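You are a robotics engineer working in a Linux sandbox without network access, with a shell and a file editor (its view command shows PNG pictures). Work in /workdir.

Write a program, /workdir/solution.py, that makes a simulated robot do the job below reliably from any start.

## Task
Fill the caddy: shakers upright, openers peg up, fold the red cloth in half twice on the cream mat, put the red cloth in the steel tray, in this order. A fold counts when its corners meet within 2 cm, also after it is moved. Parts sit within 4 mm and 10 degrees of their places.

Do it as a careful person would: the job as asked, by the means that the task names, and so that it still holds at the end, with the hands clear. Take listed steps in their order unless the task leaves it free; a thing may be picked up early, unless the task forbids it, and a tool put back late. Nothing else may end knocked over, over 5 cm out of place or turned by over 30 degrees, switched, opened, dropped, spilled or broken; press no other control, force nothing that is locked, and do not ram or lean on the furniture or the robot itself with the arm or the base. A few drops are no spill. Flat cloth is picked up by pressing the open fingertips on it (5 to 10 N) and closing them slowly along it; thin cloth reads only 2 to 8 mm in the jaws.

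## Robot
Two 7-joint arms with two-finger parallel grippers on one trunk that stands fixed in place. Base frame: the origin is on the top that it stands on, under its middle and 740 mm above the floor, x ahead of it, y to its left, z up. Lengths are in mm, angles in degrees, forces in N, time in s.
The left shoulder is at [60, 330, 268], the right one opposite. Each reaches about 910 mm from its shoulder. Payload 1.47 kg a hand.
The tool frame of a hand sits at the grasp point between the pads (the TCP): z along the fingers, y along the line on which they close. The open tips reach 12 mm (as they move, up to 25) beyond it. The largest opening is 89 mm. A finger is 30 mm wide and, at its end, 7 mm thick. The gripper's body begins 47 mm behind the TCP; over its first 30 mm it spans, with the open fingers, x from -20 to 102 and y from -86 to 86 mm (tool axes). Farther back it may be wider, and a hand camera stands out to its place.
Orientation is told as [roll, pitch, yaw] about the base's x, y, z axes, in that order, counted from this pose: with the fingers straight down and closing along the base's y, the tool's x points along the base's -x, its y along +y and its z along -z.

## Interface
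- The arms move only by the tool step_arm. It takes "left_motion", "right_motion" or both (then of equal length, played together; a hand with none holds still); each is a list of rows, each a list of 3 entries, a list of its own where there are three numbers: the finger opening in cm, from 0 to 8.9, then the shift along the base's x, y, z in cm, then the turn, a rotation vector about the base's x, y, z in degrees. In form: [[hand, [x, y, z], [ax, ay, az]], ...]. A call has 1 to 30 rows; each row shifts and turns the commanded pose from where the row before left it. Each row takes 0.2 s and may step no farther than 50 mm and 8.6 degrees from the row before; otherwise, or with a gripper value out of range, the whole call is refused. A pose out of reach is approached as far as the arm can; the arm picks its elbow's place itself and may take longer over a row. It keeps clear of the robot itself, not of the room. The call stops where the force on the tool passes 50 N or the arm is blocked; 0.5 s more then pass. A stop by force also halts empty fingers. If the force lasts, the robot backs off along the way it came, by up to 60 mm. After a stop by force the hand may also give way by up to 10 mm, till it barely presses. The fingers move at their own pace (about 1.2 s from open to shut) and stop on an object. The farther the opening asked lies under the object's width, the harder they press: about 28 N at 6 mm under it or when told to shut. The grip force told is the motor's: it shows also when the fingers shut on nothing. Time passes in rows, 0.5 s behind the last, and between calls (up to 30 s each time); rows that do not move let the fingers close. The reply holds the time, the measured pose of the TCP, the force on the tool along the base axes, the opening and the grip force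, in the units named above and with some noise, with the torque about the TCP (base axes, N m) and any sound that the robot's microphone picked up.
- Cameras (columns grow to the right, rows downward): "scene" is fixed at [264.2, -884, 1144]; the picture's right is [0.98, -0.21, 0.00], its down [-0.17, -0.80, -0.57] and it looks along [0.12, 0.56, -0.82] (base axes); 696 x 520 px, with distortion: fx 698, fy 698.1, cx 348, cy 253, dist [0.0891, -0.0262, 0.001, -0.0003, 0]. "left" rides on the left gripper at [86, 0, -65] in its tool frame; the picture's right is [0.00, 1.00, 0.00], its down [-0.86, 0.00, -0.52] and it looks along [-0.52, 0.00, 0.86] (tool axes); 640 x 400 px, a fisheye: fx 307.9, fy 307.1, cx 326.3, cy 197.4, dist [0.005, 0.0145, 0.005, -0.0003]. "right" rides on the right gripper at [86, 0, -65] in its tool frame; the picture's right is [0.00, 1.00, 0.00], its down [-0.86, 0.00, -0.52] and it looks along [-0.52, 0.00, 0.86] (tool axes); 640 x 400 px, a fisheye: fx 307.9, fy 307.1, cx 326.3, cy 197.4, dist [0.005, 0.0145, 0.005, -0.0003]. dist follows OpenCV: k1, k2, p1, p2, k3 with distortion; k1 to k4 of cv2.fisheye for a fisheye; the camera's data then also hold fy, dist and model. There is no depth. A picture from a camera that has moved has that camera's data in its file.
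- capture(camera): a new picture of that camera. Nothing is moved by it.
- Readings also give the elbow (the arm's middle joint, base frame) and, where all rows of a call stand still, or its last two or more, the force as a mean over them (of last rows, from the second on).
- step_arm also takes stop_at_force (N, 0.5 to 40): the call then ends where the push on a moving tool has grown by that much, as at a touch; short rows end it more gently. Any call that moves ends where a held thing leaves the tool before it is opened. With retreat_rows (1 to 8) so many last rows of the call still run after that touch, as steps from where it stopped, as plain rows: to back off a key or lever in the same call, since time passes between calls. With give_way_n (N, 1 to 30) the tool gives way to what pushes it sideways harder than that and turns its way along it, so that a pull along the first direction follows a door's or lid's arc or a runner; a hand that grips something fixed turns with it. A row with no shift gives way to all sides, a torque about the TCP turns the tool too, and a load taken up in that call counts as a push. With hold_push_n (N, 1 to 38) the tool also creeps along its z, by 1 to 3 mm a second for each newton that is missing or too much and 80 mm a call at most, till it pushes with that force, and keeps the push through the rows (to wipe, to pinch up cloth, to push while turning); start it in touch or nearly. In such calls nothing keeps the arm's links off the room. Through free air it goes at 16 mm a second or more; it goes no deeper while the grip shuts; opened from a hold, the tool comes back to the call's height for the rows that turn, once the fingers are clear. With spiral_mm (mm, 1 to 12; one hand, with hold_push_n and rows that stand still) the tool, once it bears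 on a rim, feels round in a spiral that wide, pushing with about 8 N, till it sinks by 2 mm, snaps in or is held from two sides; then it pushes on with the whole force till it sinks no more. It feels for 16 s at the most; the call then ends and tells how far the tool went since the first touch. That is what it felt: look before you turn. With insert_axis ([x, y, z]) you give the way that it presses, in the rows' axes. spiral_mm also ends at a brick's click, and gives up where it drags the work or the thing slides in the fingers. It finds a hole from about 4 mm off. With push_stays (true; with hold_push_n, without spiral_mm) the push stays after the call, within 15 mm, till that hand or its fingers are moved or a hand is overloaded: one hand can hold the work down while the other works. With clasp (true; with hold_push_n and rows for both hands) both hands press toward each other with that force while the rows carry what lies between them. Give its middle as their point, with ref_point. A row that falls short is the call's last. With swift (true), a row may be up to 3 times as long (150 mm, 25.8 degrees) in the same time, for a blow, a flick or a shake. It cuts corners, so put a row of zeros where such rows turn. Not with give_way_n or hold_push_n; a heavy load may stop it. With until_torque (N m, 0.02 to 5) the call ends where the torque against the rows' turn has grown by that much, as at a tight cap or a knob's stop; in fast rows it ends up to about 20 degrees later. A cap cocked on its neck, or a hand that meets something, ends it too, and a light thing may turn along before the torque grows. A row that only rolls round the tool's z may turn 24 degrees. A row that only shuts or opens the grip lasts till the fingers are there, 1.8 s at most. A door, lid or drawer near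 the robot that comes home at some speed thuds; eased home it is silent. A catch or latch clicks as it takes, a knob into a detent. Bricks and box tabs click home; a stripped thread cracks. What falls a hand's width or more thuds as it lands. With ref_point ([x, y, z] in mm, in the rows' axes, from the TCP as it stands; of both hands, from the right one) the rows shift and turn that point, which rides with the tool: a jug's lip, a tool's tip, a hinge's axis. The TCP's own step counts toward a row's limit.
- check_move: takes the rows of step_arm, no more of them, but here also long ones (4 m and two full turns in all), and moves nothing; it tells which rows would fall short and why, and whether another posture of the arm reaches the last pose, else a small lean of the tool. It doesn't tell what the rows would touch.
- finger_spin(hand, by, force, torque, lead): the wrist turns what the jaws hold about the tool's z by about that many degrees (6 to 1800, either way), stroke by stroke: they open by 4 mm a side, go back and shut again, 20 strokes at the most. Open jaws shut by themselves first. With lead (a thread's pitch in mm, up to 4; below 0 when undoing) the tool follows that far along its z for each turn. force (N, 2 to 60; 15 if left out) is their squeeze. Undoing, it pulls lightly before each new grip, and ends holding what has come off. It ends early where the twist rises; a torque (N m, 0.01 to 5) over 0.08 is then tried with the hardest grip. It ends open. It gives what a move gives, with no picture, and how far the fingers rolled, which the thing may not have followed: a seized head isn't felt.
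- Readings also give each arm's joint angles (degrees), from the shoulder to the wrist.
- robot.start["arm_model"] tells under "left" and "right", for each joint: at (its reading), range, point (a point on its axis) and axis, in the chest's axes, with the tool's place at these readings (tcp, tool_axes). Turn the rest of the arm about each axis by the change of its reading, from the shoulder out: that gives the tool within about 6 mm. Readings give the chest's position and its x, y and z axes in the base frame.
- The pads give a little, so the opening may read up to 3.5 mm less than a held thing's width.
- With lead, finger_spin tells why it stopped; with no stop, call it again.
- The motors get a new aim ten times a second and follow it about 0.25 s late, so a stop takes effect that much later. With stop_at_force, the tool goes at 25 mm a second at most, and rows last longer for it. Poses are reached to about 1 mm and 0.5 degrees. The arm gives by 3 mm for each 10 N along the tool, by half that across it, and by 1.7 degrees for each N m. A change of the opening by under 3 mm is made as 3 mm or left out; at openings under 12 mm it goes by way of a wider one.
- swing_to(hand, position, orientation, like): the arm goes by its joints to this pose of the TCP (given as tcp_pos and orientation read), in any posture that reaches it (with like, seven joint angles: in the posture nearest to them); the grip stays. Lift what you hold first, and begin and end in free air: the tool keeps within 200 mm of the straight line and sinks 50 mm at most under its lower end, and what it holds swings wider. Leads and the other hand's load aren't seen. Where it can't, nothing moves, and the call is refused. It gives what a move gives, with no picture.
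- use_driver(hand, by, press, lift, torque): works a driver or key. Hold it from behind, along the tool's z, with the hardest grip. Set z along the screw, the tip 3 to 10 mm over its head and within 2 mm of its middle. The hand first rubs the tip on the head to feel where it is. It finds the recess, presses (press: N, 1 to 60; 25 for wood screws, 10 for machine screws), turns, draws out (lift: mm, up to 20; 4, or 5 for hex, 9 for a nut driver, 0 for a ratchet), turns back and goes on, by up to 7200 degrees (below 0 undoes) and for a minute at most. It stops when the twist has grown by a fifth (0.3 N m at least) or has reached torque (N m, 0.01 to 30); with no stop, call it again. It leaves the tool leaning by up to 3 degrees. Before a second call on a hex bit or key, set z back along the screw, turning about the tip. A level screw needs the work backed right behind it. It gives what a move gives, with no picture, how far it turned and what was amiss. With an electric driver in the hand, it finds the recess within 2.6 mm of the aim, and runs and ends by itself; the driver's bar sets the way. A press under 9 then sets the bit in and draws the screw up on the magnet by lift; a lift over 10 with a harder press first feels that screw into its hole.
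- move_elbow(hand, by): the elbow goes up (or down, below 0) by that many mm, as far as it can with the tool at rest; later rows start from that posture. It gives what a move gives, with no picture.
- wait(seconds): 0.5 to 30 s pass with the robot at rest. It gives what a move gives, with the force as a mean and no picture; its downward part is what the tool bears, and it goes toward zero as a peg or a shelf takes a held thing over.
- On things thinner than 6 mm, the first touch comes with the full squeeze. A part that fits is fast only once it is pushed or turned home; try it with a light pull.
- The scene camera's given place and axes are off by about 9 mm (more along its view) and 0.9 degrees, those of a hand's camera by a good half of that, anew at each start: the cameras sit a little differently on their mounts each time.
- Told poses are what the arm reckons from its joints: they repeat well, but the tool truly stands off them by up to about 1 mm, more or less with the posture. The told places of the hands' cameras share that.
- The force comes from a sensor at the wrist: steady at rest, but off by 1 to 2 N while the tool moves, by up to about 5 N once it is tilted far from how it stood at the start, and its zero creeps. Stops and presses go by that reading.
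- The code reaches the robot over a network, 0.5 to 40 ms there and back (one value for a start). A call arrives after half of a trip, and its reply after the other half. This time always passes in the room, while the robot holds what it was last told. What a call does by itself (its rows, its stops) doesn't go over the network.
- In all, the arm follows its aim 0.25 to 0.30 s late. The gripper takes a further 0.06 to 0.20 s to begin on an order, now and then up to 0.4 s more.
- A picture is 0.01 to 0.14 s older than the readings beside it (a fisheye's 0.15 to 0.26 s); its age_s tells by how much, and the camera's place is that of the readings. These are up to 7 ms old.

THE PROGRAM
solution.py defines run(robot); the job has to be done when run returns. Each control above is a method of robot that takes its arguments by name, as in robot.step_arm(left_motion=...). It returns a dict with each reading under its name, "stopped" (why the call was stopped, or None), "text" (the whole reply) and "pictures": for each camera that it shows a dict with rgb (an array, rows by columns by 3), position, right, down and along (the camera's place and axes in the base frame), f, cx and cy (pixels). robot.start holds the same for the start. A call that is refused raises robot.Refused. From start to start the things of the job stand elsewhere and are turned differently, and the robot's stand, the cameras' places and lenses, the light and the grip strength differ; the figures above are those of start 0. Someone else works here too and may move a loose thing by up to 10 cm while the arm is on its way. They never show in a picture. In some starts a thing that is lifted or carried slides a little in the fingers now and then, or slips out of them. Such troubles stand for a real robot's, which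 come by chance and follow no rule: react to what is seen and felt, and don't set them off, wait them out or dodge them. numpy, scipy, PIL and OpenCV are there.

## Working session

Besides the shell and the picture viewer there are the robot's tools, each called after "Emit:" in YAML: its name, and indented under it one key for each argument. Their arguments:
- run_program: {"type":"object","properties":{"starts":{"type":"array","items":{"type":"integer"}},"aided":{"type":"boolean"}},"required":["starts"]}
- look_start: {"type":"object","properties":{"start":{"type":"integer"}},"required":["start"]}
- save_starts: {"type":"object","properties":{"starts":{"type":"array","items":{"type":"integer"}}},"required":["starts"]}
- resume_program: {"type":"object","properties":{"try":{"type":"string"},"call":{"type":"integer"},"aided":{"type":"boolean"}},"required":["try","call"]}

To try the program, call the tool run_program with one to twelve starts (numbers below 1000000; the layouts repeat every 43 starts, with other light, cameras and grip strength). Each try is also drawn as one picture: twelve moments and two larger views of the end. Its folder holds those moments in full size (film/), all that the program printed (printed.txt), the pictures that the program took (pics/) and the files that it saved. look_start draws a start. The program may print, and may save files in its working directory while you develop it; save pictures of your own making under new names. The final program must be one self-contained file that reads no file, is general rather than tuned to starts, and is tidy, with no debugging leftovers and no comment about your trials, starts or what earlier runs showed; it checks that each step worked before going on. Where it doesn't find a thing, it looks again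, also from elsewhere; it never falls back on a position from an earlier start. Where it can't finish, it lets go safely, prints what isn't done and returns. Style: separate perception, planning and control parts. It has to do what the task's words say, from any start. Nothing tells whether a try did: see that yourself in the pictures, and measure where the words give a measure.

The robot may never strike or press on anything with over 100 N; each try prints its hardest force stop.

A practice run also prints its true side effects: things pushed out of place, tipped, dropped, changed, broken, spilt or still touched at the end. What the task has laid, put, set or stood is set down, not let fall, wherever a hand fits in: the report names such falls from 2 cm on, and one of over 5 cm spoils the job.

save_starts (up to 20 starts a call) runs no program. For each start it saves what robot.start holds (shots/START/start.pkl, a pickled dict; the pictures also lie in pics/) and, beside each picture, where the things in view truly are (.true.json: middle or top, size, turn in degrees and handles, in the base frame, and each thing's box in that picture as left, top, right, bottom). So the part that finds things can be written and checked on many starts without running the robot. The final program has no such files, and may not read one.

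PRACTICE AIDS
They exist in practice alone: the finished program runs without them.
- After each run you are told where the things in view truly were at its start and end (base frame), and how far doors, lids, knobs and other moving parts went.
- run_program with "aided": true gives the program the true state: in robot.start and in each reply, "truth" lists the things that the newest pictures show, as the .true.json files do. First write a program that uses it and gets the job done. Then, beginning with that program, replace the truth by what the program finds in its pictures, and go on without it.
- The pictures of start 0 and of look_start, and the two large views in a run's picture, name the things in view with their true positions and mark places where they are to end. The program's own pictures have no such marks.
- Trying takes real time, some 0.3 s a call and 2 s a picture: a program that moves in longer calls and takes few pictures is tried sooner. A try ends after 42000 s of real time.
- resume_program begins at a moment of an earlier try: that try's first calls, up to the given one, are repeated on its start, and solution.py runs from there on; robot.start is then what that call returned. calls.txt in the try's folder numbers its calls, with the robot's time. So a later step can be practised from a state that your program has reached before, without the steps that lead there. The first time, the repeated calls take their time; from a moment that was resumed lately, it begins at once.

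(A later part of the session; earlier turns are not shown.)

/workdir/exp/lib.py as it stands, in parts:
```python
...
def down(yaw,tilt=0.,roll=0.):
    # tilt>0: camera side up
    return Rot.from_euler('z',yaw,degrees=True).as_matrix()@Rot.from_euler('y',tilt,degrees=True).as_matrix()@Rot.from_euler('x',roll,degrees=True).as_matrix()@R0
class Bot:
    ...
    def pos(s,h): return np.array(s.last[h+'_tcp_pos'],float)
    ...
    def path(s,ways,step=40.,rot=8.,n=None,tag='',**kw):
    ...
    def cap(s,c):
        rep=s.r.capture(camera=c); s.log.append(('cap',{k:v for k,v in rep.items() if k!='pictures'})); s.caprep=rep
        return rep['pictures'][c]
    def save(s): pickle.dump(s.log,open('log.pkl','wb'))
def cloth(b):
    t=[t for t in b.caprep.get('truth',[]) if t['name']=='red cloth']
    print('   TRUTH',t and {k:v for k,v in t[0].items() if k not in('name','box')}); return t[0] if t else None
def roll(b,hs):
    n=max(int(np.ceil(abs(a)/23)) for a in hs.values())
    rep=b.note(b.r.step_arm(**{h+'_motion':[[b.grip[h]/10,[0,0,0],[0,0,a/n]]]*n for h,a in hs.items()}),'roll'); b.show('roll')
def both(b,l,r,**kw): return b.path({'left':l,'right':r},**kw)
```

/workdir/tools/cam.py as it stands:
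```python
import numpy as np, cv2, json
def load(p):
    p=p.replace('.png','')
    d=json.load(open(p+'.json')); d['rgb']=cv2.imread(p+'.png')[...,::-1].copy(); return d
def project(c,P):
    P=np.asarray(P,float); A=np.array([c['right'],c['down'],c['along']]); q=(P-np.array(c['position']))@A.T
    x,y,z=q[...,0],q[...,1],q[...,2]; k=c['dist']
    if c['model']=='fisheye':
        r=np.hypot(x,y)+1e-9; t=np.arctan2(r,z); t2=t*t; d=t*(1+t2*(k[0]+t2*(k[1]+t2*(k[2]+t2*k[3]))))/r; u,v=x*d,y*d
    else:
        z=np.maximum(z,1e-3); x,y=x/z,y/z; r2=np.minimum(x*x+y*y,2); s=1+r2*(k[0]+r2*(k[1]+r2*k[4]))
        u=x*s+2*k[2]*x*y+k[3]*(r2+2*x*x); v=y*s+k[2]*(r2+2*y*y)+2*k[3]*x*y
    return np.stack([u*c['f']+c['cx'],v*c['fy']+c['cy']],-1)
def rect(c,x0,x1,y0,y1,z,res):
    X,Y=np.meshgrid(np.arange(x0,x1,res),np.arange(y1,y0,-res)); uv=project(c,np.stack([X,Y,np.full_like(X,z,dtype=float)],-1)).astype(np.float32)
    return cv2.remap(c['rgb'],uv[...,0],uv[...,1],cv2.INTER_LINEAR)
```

View /workdir/view/a.png

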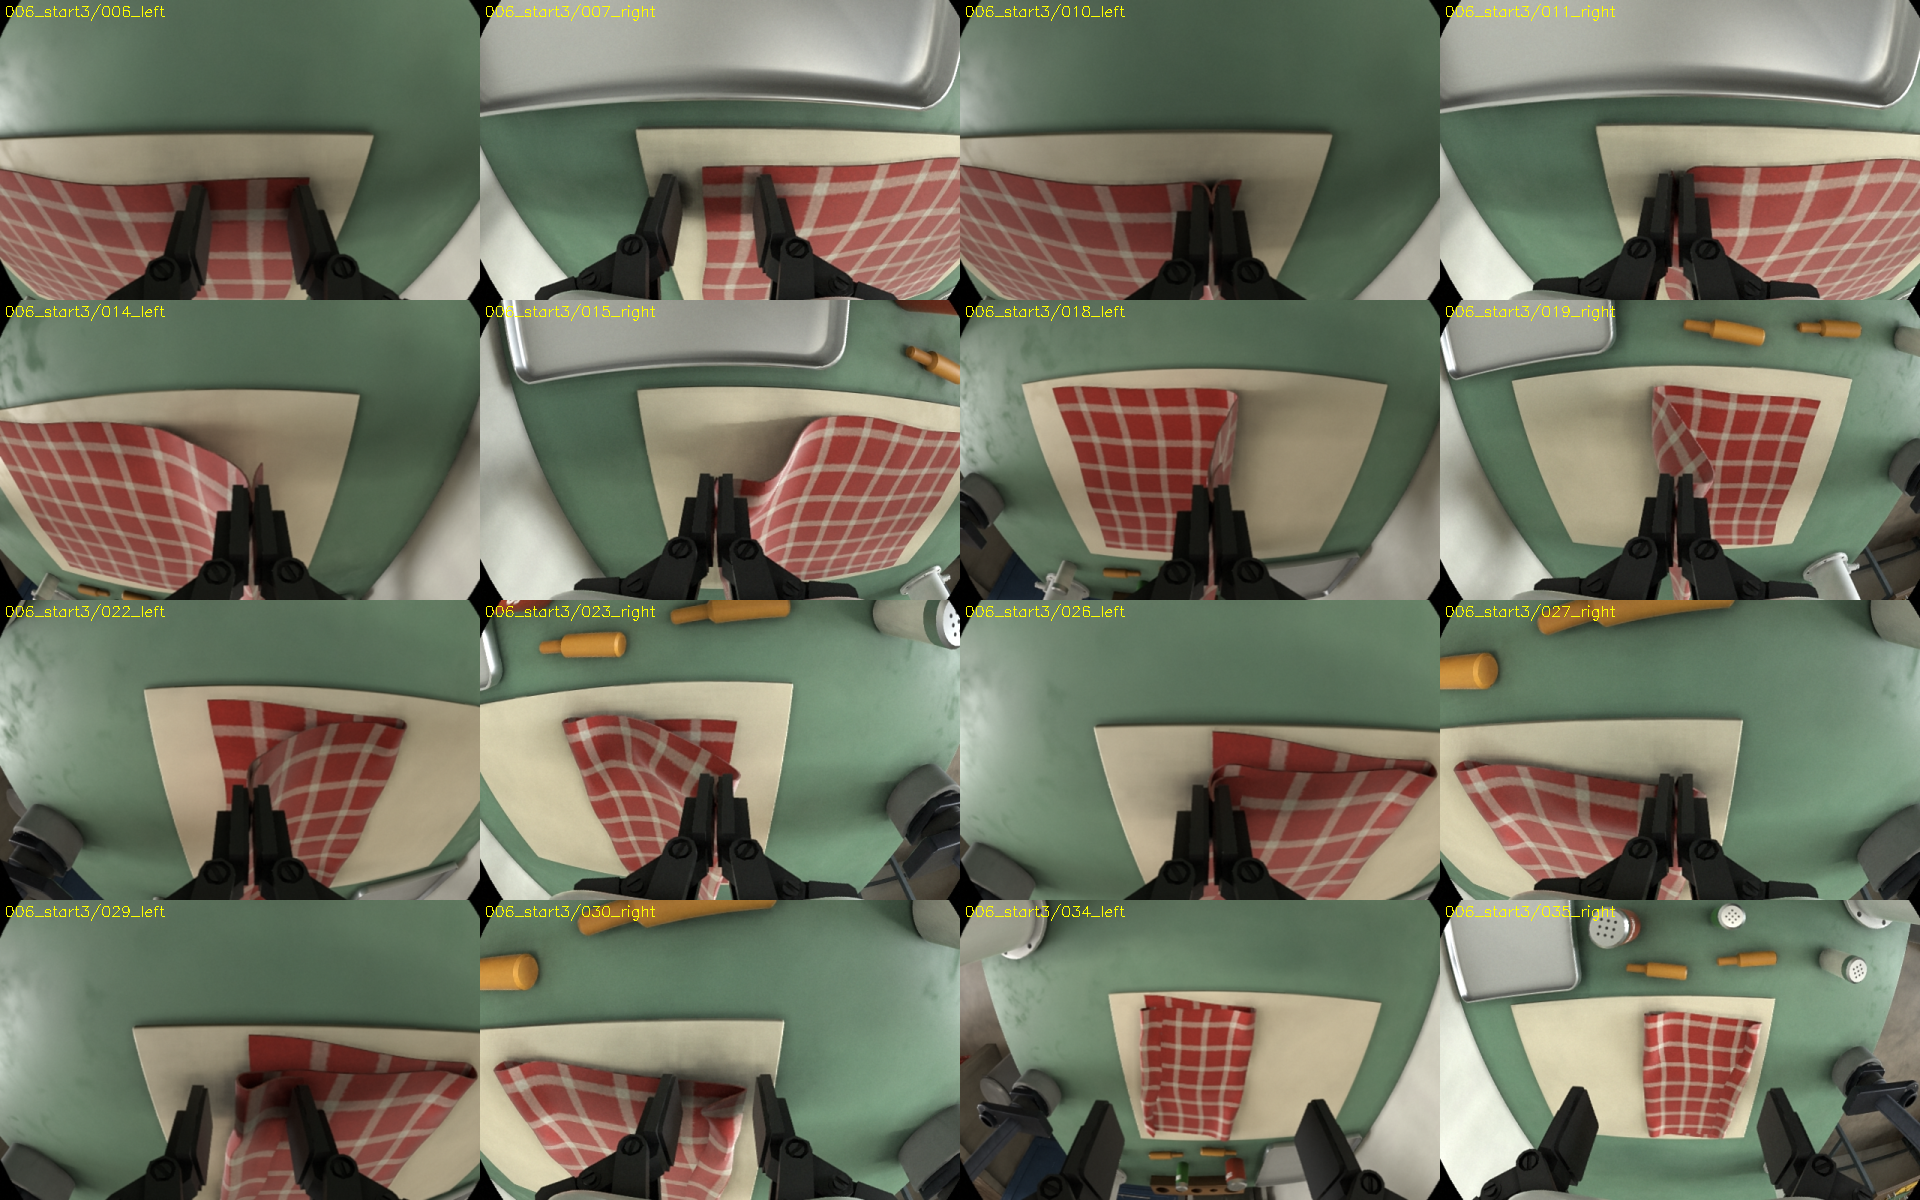

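View /workdir/view/b.png

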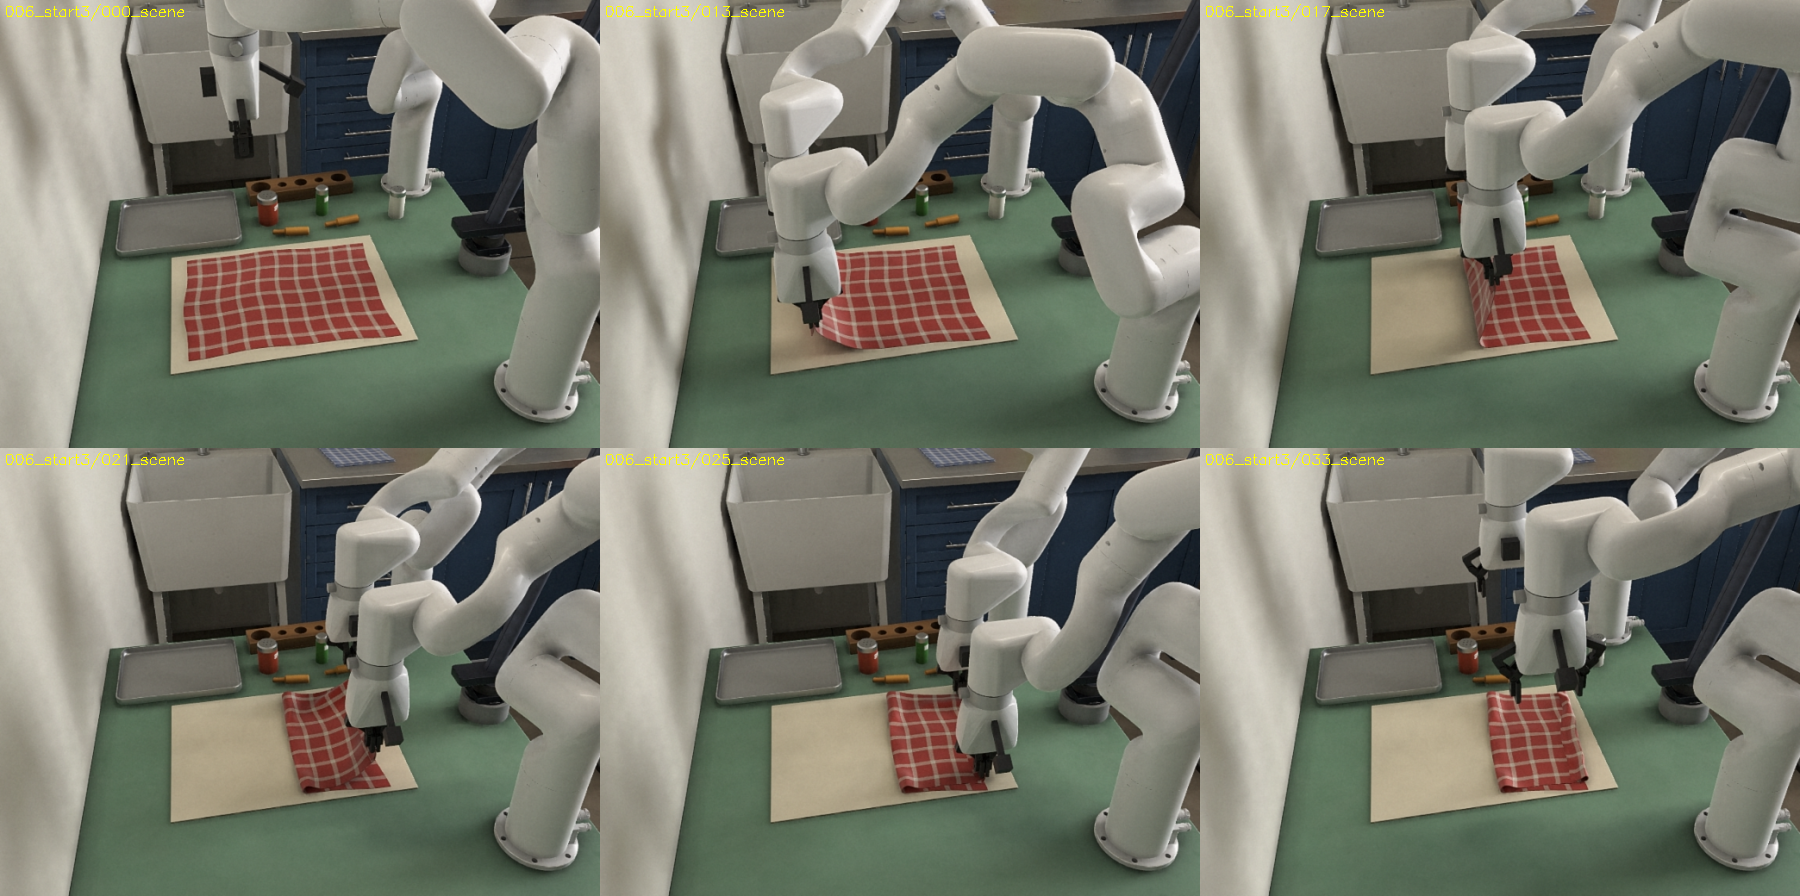

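```bash
cd /workdir; python3 - <<'E'
import sys; sys.path.insert(0,'tools')
from cam import *
R='runs/006_start3/pics/'
a=rect(load(R+'034_left.png'),190,470,-140,220,6,0.5); b=rect(load(R+'035_right.png'),190,470,-140,220,6,0.5)
def crop(n,x0,y0,x1,y1): return cv2.resize(load(R+n)['rgb'][y0:y1,x0:x1],(400,360),interpolation=cv2.INTER_CUBIC)
c=np.vstack([crop('029_left.png',240,200,440,380),crop('030_right.png',220,190,420,370)])
d=np.vstack([crop('014_left.png',270,180,390,288),crop('026_left.png',260,180,420,324)])
cv2.imwrite('view/a.png',np.hstack([a,b,c,d])[...,::-1])
E
grep -B2 -A22 'close (' runs/006_start3/printed.txt | grep -v -E '^(left|right)_|^chest' | cut -c1-200
```

```text
[22.0] close (128.2s real) stopped=None l p[591.2, 152.1, 30.0] o[0.2, 0.1, -90.0] F[-1.3, -0.2, 6.9] w2.4 g28.3 | r p[609.2, -92.8, 30.4] o[0.0, -0.2, 90.3] F[-0.7, 0.6, 7.3] w3.2 g6.1
time: 22.0
left joints allow a turn about the tool's z of: [280.0, -100.0]
right joints allow a turn about the tool's z of: [90.0, -320.0]
```

View /workdir/view/a.png

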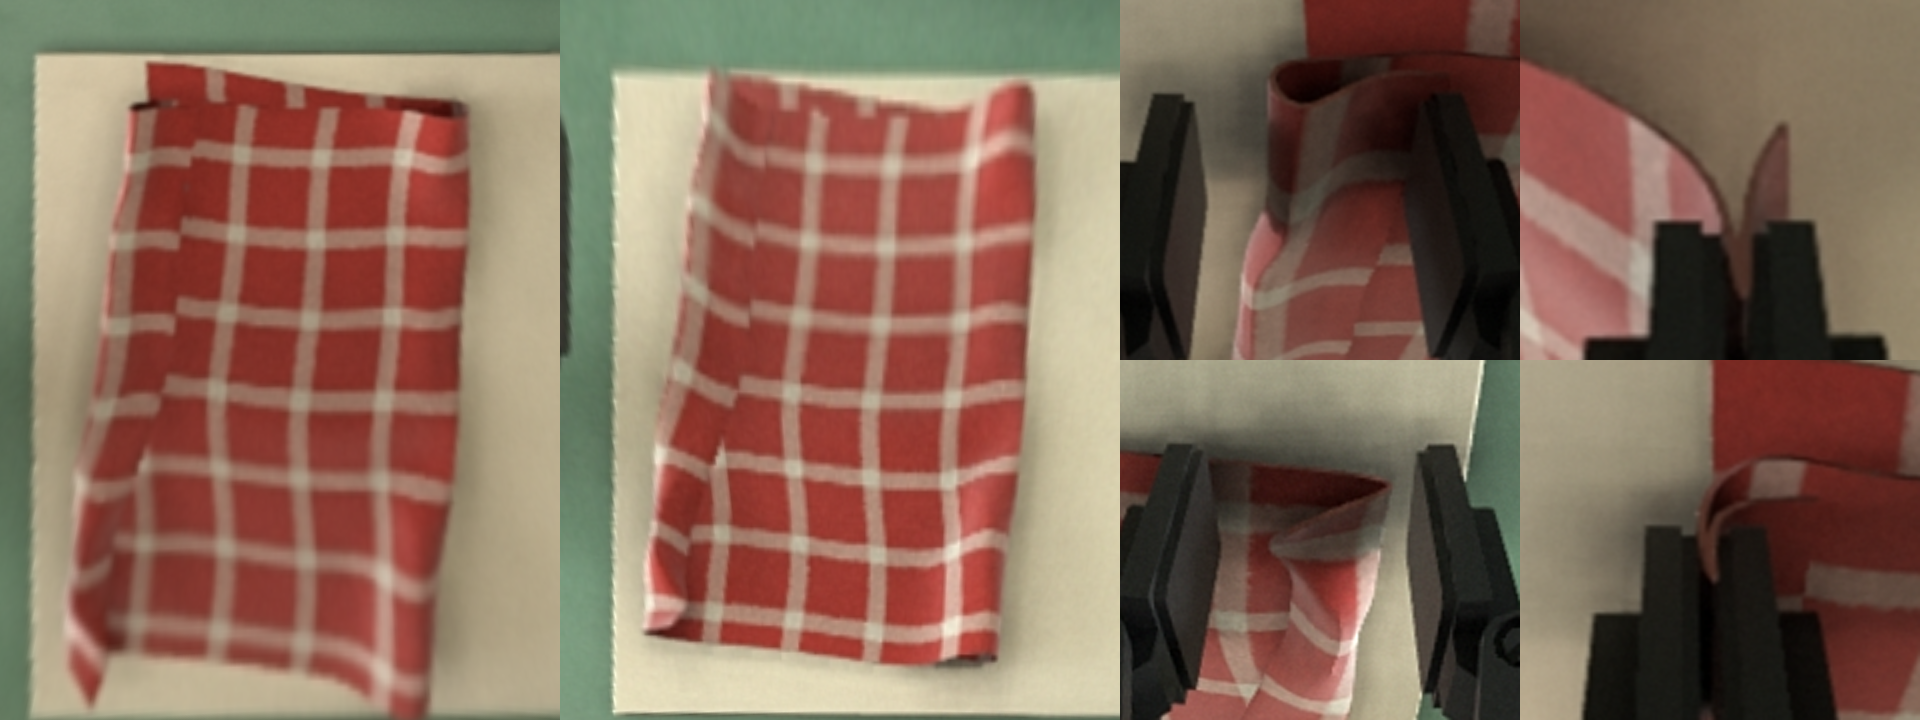

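```bash
cd /workdir; cat > exp/e3.py <<'E'
VAR={489.9:dict(w=30,nc=1,roll=0,w2=30,F=7),462.4:dict(w=44,nc=3,roll=35,w2=50,F=7),497.2:dict(w=20,nc=1,roll=35,w2=40,F=10)}
def pinch(b,P,RR,w,nc,F):
    b.path({h:[([*P[h][:2],70],RR[h],w),([*P[h][:2],33],RR[h],w)] for h in P})
    b.path({h:[(None,None,None),(None,None,0),(None,None,0)] for h in P},n=[4,nc,2],hold_push_n=F,tag='pinch')
def liftlay(b,RR,h,d,end,rl):
    """d: unit drag direction; end: final shift of the grips"""
    P={k:b.pos(k) for k in RR}; d=np.array([*d,0.]); up=np.array([0,0,1.]); ax=np.cross(up,d)
    def pose(k,s,z,a):
        Q=Rot.from_rotvec(ax*a,degrees=True).as_matrix()@RR[k]
        tip=np.array([*P[k][:2],0])+d*s+up*z
        return (tip-Q[:,2]*25,Q,0)
    s0=end-h-35
    b.path({k:[pose(k,0,40,0),pose(k,s0,h+15,0)] for k in RR},n=[2,7],tag='lift')
    b.cap('scene'); cloth(b)
    b.path({k:[pose(k,s0+35,h-15,0),pose(k,end-20,22,rl),pose(k,end,12,rl)] for k in RR},n=[3,9,2],tag='lay')
    for k in RR: b.cap(k)
    cloth(b)
    b.path({k:[(None,None,22),(b.pos(k)+d*20+up*25,None,22),(b.pos(k)+d*20+up*150,RR[k],40)] for k in RR},n=[1,2,5],tag='release')
    for k in RR: b.cap(k)
    return cloth(b)
def run(robot):
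    b=Bot(robot); v=VAR[robot.start['left_tcp_pos'][0]]; print(v)
    c=np.array([t for t in robot.start['truth'] if t['name']=='red cloth'][0]['own_corners']); print(c)
    nl,nr,fr,fl=c
    both(b,[([400,200,200],None,v['w'])],[([400,-200,200],None,v['w'])],step=49)
    roll(b,{'left':270,'right':90})
    RR={'left':down(270),'right':down(90)}
    pinch(b,{'left':(nl+fl)/2+[0,-24,0],'right':(nr+fr)/2+[0,22,0]},RR,v['w'],v['nc'],v['F'])
    b.cap('left'); b.cap('right'); cloth(b)
    t=liftlay(b,RR,191,(1,0),90,v['roll'])
    k=np.array(t['corners']); m=k.mean(0); x0=np.sort(k[:,0])[:2].mean(); x1=np.sort(k[:,0])[2:].mean()
    both(b,[([x1-22,m[1]+100,150],None,v['w2'])],[([x0+22,m[1]-100,150],None,v['w2'])],step=49)
    roll(b,{'left':-90,'right':270})
    RR={'left':down(180),'right':down(0)}
    pinch(b,{'left':[x1-24,m[1]],'right':[x0+22,m[1]]},RR,v['w2'],v['nc'],v['F'])
    b.cap('left'); b.cap('right'); cloth(b)
    t=liftlay(b,RR,141,(0,1),70,v['roll'])
    b.cap('scene')
    b.save()
E
cat exp/lib.py exp/e3.py > solution.py
```

```text
(no output)
```

Emit:
run_program:
  starts: [3,8,33]
  aided: true

```text
start 3: the program crashed; ended at 17 s after 9 calls; force stops 0; side effects: sk cloth is still touched; picture: runs/007_start3/film.png
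truly, at the start (base frame, mm): stall caddy middle [332.0, -344.0, 16.0], turned 3.0 degrees; salt shaker middle [126.0, -203.0, 37.0], turned -54.0 degrees; peg opener middle [261.0, -190.0, 9.0], turned -82.0 degrees; mint shaker middle [296.0, -244.0, 37.0], turned -131.0 degrees; peg opener middle [383.0, -172.0, 9.0], turned -97.0 degrees; spice shaker middle [426.0, -235.0, 37.0], turned -107.0 degrees; red cloth middle [430.0, 30.0, 5.0], its own corners [[235.0, 179.0, 5.0], [233.0, -104.0, 6.0], [616.0, -113.0, 5.0], [619.0, 170.0, 5.0]], 100% lying open; cream mat top [429.0, 30.0, 4.0], turned -90.0 degrees; tray top [629.0, -257.0, 4.0], turned 0.0 degrees; steel tray middle [629.0, -257.0, 10.0], turned 0.0 degrees
truly, at the end (base frame, mm): stall caddy middle [332.0, -344.0, 16.0], turned 3.0 degrees; salt shaker middle [126.0, -203.0, 37.0], turned -54.0 degrees; peg opener middle [261.0, -190.0, 9.0], turned -82.0 degrees; mint shaker middle [296.0, -244.0, 37.0], turned -131.0 degrees; peg opener middle [383.0, -172.0, 9.0], turned -97.0 degrees; spice shaker middle [426.0, -235.0, 37.0], turned -107.0 degrees; red cloth middle [428.0, 20.0, 10.0], its own corners [[248.0, 169.0, 5.0], [256.0, -114.0, 6.0], [578.0, -134.0, 5.0], [612.0, 146.0, 5.0]], 92% lying open; cream mat top [429.0, 30.0, 4.0], turned -90.0 degrees; tray top [629.0, -257.0, 4.0], turned 0.0 degrees; steel tray middle [629.0, -257.0, 10.0], turned 0.0 degrees
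 p[400.2, -201.0, 200.3] o[0.0, 0.1, 0.0] F[-0.1, -0.2, 0.0] w30.0 g0.0
[6.5] roll stopped=None l p[401.4, 200.0, 200.6] o[0.2, -0.1, -90.0] F[-0.2, 0.3, 0.4] w29.6 g0.1 | r p[399.5, -199.8, 200.6] o[0.0, 0.0, 90.1] F[0.2, -0.1, 0.2] w30.0 g0.2
[9.2]  (12.3s real) stopped=None l p[426.2, 149.9, 32.6] o[0.0, -0.1, -90.0] F[-0.1, -0.1, 0.1] w29.6 g0.2 | r p[424.4, -86.4, 33.1] o[0.0, 0.0, 90.1] F[0.2, 0.2, 0.2] w30.0 g0.0
[16.0] pinch (71.8s real) stopped=None l p[426.5, 149.3, 29.9] o[0.2, -0.1, -90.2] F[-1.7, -0.6, 8.1] w0.0 g2.1 | r p[426.7, -85.1, 30.4] o[-0.1, -0.2, 90.2] F[0.1, 0.9, 6.0] w2.4 g6.8
   TRUTH {'centre': [433.0, 29.0, 5.0], 'corners': [[600.0, -116.0, 5.0], [608.0, 166.0, 5.0], [254.0, 179.0, 5.0], [252.0, -104.0, 6.0]], 'top_z': 19.0, 'own_corners': [[254.0, 179.0, 5.0], [252.0, -104.0, 6.0], [600.0, -116.0, 5.0], [608.0, 166.0, 5.0]], 'lies_open': 0.95}
[17.0] lift (9.9s real) stopped=stopped in row 3 (left hand): the held thing left the tool; the commanded pose is now the measured one l p[420.0, 150.5, 69.4] o[-0.2, 0.0, -89.6] F[0.4, 0.1, -0.1] w0.0 g0.1 | r p[418.9, -86.4, 69.6] o[0.1, 0.4, 89.7] F[0.2, 0.1, -0.2] w2.4 g7.2
   TRUTH {'centre': [428.0, 20.0, 10.0], 'corners': [[578.0, -134.0, 5.0], [612.0, 147.0, 5.0], [248.0, 169.0, 5.0], [256.0, -114.0, 6.0]], 'top_z': 56.0, 'own_corners': [[248.0, 169.0, 5.0], [256.0, -114.0, 6.0], [578.0, -134.0, 5.0], [612.0, 147.0, 5.0]], 'lies_open': 0.92}
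Traceback (most recent call last):
  File "solution.py", line 92, in run
    t=liftlay(b,RR,191,(1,0),90,v['roll'])
  File "solution.py", line 77, in liftlay
    b.path({k:[pose(k,s0+35,h-15,0),pose(k,end-20,22,rl),pose(k,end,12,rl)] for k in RR},n=[3,9,2],tag='lay')
    ~~~~~~^^^^^^^^^^^^^^^^^^^^^^^^^^^^^^^^^^^^^^^^^^^^^^^^^^^^^^^^^^^^^^^^^^^^^^^^^^^^^^^^^^^^^^^^^^^^^^^^^^^
  File "solution.py", line 45, in path
    rep=s.note(s.r.step_arm(**{h+'_motion':r[i:i+30] for h,r in rows.items()},**kw),tag)
               ~~~~~~~~~~~~^^^^^^^^^^^^^^^^^^^^^^^^^^^^^^^^^^^^^^^^^^^^^^^^^^^^^^^^
Refused: row 1 steps farther than a row can; nothing moved

start 8: the program crashed; ended at 7 s after 7 calls; force stops 0; side effects: none; picture: runs/007_start8/film.png
truly, at the start (base frame, mm): stall caddy middle [325.0, -348.0, 16.0], turned 0.0 degrees; salt shaker middle [176.0, -164.0, 37.0], turned -62.0 degrees; peg opener middle [325.0, -231.0, 9.0], turned -115.0 degrees; mint shaker middle [242.0, -257.0, 37.0], turned -93.0 degrees; peg opener middle [389.0, -169.0, 9.0], turned -86.0 degrees; spice shaker middle [445.0, -232.0, 37.0], turned 64.0 degrees; red cloth middle [430.0, 30.0, 5.0], its own corners [[235.0, 179.0, 5.0], [233.0, -104.0, 6.0], [616.0, -113.0, 5.0], [619.0, 170.0, 5.0]], 100% lying open; cream mat top [429.0, 30.0, 4.0], turned -90.0 degrees; tray top [644.0, -270.0, 4.0], turned -3.0 degrees; steel tray middle [644.0, -270.0, 10.0], turned -3.0 degrees
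truly, at the end (base frame, mm): stall caddy middle [325.0, -348.0, 16.0], turned 0.0 degrees; salt shaker middle [176.0, -164.0, 37.0], turned -62.0 degrees; peg opener middle [325.0, -231.0, 9.0], turned -115.0 degrees; mint shaker middle [242.0, -257.0, 37.0], turned -93.0 degrees; peg opener middle [389.0, -169.0, 9.0], turned -86.0 degrees; spice shaker middle [445.0, -232.0, 37.0], turned 64.0 degrees; red cloth middle [430.0, 30.0, 5.0], its own corners [[235.0, 179.0, 5.0], [233.0, -104.0, 6.0], [616.0, -113.0, 5.0], [619.0, 170.0, 5.0]], 100% lying open; cream mat top [429.0, 30.0, 4.0], turned -90.0 degrees; tray top [644.0, -270.0, 4.0], turned -3.0 degrees; steel tray middle [644.0, -270.0, 10.0], turned -3.0 degrees
{'w': 44, 'nc': 3, 'roll': 35, 'w2': 50, 'F': 7}
[[ 235.  179.    5.]
 [ 233. -104.    6.]
 [ 616. -113.    5.]
 [ 619.  170.    5.]]
[1.6]  (4.5s real) stopped=None l p[399.9, 200.2, 200.4] o[-0.3, -0.3, -0.1] F[-0.5, 0.1, 0.0] w43.6 g0.1 | r p[399.8, -200.5, 200.0] o[0.2, 0.2, -0.1] F[0.0, 0.2, 0.5] w44.5 g0.0
[4.7] roll stopped=None l p[399.9, 200.2, 200.6] o[0.0, -0.2, -89.6] F[-0.1, -0.2, -0.2] w43.6 g0.1 | r p[398.7, -199.3, 200.6] o[0.3, 0.2, 81.5] F[0.6, 0.3, 0.0] w44.5 g0.1
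[5.5]  (2.3s real) stopped=None l p[405.2, 190.1, 174.0] o[-0.1, -0.2, -89.8] F[-0.3, 0.0, 0.1] w43.6 g0.0 | r p[398.3, -190.1, 193.8] o[0.3, 0.2, 81.5] F[0.9, 0.1, 0.5] w44.5 g0.2
[6.6] pinch (4.3s real) stopped=None l p[405.2, 190.2, 165.6] o[0.0, -0.2, -89.8] F[-0.2, -0.3, 0.1] w43.6 g0.1 | r p[397.4, -190.1, 187.6] o[0.2, 0.2, 81.5] F[0.2, 0.1, 0.2] w44.5 g0.1
   TRUTH {'centre': [430.0, 30.0, 5.0], 'corners': [[233.0, -104.0, 6.0], [616.0, -113.0, 5.0], [619.0, 170.0, 5.0], [235.0, 179.0, 5.0]], 'top_z': 6.0, 'own_corners': [[235.0, 179.0, 5.0], [233.0, -104.0, 6.0], [616.0, -113.0, 5.0], [619.0, 170.0, 5.0]], 'lies_open': 1.0}
Traceback (most recent call last):
  File "solution.py", line 92, in run
    t=liftlay(b,RR,191,(1,0),90,v['roll'])
  File "solution.py", line 75, in liftlay
    b.path({k:[pose(k,0,40,0),pose(k,s0,h+15,0)] for k in RR},n=[2,7],tag='lift')
    ~~~~~~^^^^^^^^^^^^^^^^^^^^^^^^^^^^^^^^^^^^^^^^^^^^^^^^^^^^^^^^^^^^^^^^^^^^^^^
  File "solution.py", line 45, in path
    rep=s.note(s.r.step_arm(**{h+'_motion':r[i:i+30] for h,r in rows.items()},**kw),tag)
               ~~~~~~~~~~~~^^^^^^^^^^^^^^^^^^^^^^^^^^^^^^^^^^^^^^^^^^^^^^^^^^^^^^^^
Refused: row 1 steps farther than a row can; nothing moved

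start 33: the program crashed; ended at 16 s after 9 calls; force stops 0; side effects: none; picture: runs/007_start33/film.png
truly, at the start (base frame, mm): stall caddy middle [290.0, -341.0, 16.0], turned 3.0 degrees; salt shaker middle [191.0, -239.0, 37.0], turned -166.0 degrees; peg opener middle [236.0, -174.0, 9.0], turned -107.0 degrees; mint shaker middle [323.0, -223.0, 37.0], turned -116.0 degrees; peg opener middle [367.0, -170.0, 9.0], turned -95.0 degrees; spice shaker middle [412.0, -252.0, 37.0], turned 20.0 degrees; red cloth middle [430.0, 30.0, 5.0], its own corners [[235.0, 179.0, 5.0], [233.0, -104.0, 6.0], [616.0, -113.0, 5.0], [619.0, 170.0, 5.0]], 100% lying open; cream mat top [429.0, 30.0, 4.0], turned -90.0 degrees; tray top [630.0, -265.0, 4.0], turned 4.0 degrees; steel tray middle [630.0, -265.0, 10.0], turned 4.0 degrees
truly, at the end (base frame, mm): stall caddy middle [290.0, -341.0, 16.0], turned 3.0 degrees; salt shaker middle [191.0, -239.0, 37.0], turned -166.0 degrees; peg opener middle [236.0, -174.0, 9.0], turned -107.0 degrees; mint shaker middle [323.0, -223.0, 37.0], turned -116.0 degrees; peg opener middle [367.0, -170.0, 9.0], turned -95.0 degrees; spice shaker middle [412.0, -252.0, 37.0], turned 20.0 degrees; red cloth middle [435.0, 29.0, 5.0], its own corners [[244.0, 179.0, 5.0], [242.0, -104.0, 6.0], [616.0, -114.0, 5.0], [620.0, 169.0, 5.0]], 100% lying open; cream mat top [429.0, 30.0, 4.0], turned -90.0 degrees; tray top [630.0, -265.0, 4.0], turned 4.0 degrees; steel tray middle [630.0, -265.0, 10.0], turned 4.0 degrees
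0.0 | r p[399.6, -199.7, 200.0] o[0.6, 0.2, -0.1] F[0.0, 0.3, 0.3] w20.0 g0.0
[6.4] roll stopped=None l p[400.1, 200.2, 200.7] o[0.0, -0.2, -90.1] F[-0.1, 0.1, -0.1] w20.4 g0.1 | r p[400.0, -199.5, 200.3] o[0.3, 0.0, 89.8] F[-0.2, 0.1, 0.1] w20.0 g0.1
[8.4]  (8.6s real) stopped=None l p[427.1, 150.5, 32.4] o[-0.2, 0.1, -89.9] F[0.0, 0.1, 0.2] w20.4 g0.0 | r p[424.2, -85.7, 32.3] o[0.1, 0.2, 90.2] F[-0.4, 0.2, 0.7] w20.0 g0.1
[15.2] pinch (71.5s real) stopped=None l p[428.2, 149.8, 29.7] o[0.5, 0.1, -90.1] F[-1.5, -0.1, 9.8] w0.0 g1.7 | r p[426.1, -85.2, 28.5] o[-0.2, 0.1, 90.3] F[-1.1, 1.1, 9.4] w0.8 g2.4
   TRUTH {'centre': [435.0, 29.0, 5.0], 'corners': [[244.0, -104.0, 6.0], [616.0, -114.0, 5.0], [619.0, 169.0, 5.0], [244.0, 179.0, 5.0]], 'top_z': 10.0, 'own_corners': [[244.0, 179.0, 5.0], [244.0, -104.0, 6.0], [616.0, -114.0, 5.0], [619.0, 169.0, 5.0]], 'lies_open': 1.0}
[16.4] lift (9.1s real) stopped=stopped in row 3 (left hand): the held thing left the tool; the commanded pose is now the measured one l p[416.8, 151.0, 73.3] o[-0.5, 0.3, -89.9] F[-0.1, 0.0, 0.0] w0.0 g0.1 | r p[414.2, -86.4, 73.7] o[0.1, -0.1, 89.9] F[0.4, 0.4, 0.1] w0.0 g0.0
   TRUTH {'centre': [435.0, 29.0, 5.0], 'corners': [[242.0, -104.0, 6.0], [616.0, -114.0, 5.0], [620.0, 169.0, 5.0], [244.0, 179.0, 5.0]], 'top_z': 8.0, 'own_corners': [[244.0, 179.0, 5.0], [242.0, -104.0, 6.0], [616.0, -114.0, 5.0], [620.0, 169.0, 5.0]], 'lies_open': 1.0}
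Traceback (most recent call last):
  File "solution.py", line 92, in run
    t=liftlay(b,RR,191,(1,0),90,v['roll'])
  File "solution.py", line 77, in liftlay
    b.path({k:[pose(k,s0+35,h-15,0),pose(k,end-20,22,rl),pose(k,end,12,rl)] for k in RR},n=[3,9,2],tag='lay')
    ~~~~~~^^^^^^^^^^^^^^^^^^^^^^^^^^^^^^^^^^^^^^^^^^^^^^^^^^^^^^^^^^^^^^^^^^^^^^^^^^^^^^^^^^^^^^^^^^^^^^^^^^^
  File "solution.py", line 45, in path
    rep=s.note(s.r.step_arm(**{h+'_motion':r[i:i+30] for h,r in rows.items()},**kw),tag)
               ~~~~~~~~~~~~^^^^^^^^^^^^^^^^^^^^^^^^^^^^^^^^^^^^^^^^^^^^^^^^^^^^^^^^
Refused: row 1 steps farther than a row can; nothing moved
```

```bash
cd /workdir; ls -la --time-style=full-iso runs/007_start*/printed.txt runs/007_start*/pics/000_left.png; python3 - <<'E'
import sys,glob; sys.path.insert(0,'tools')
from cam import *
ims=[]
for s in (3,33):
    for f in sorted(glob.glob(f'runs/007_start{s}/pics/*_left.png')+glob.glob(f'runs/007_start{s}/pics/*_right.png'))[2:]:
        ims.append(cv2.resize(cv2.imread(f)[190:370,230:420],(475,450),interpolation=cv2.INTER_CUBIC))
cv2.imwrite('view/a.png',np.hstack(ims))
E
```

```text
-rw-r--r-- 1 agent agent 291179 1970-01-01 00:00:00.000000000 +0000 runs/007_start3/pics/000_left.png
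-rw-r--r-- 1 agent agent   2741 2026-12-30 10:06:25.559818899 +0000 runs/007_start3/printed.txt
-rw-r--r-- 1 agent agent 374304 1970-01-01 00:00:00.000000000 +0000 runs/007_start33/pics/000_left.png
-rw-r--r-- 1 agent agent   2738 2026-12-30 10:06:18.987819195 +0000 runs/007_start33/printed.txt
-rw-r--r-- 1 agent agent 407741 1970-01-01 00:00:00.000000000 +0000 runs/007_start8/pics/000_left.png
-rw-r--r-- 1 agent agent   2132 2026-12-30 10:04:49.515823213 +0000 runs/007_start8/printed.txt
```

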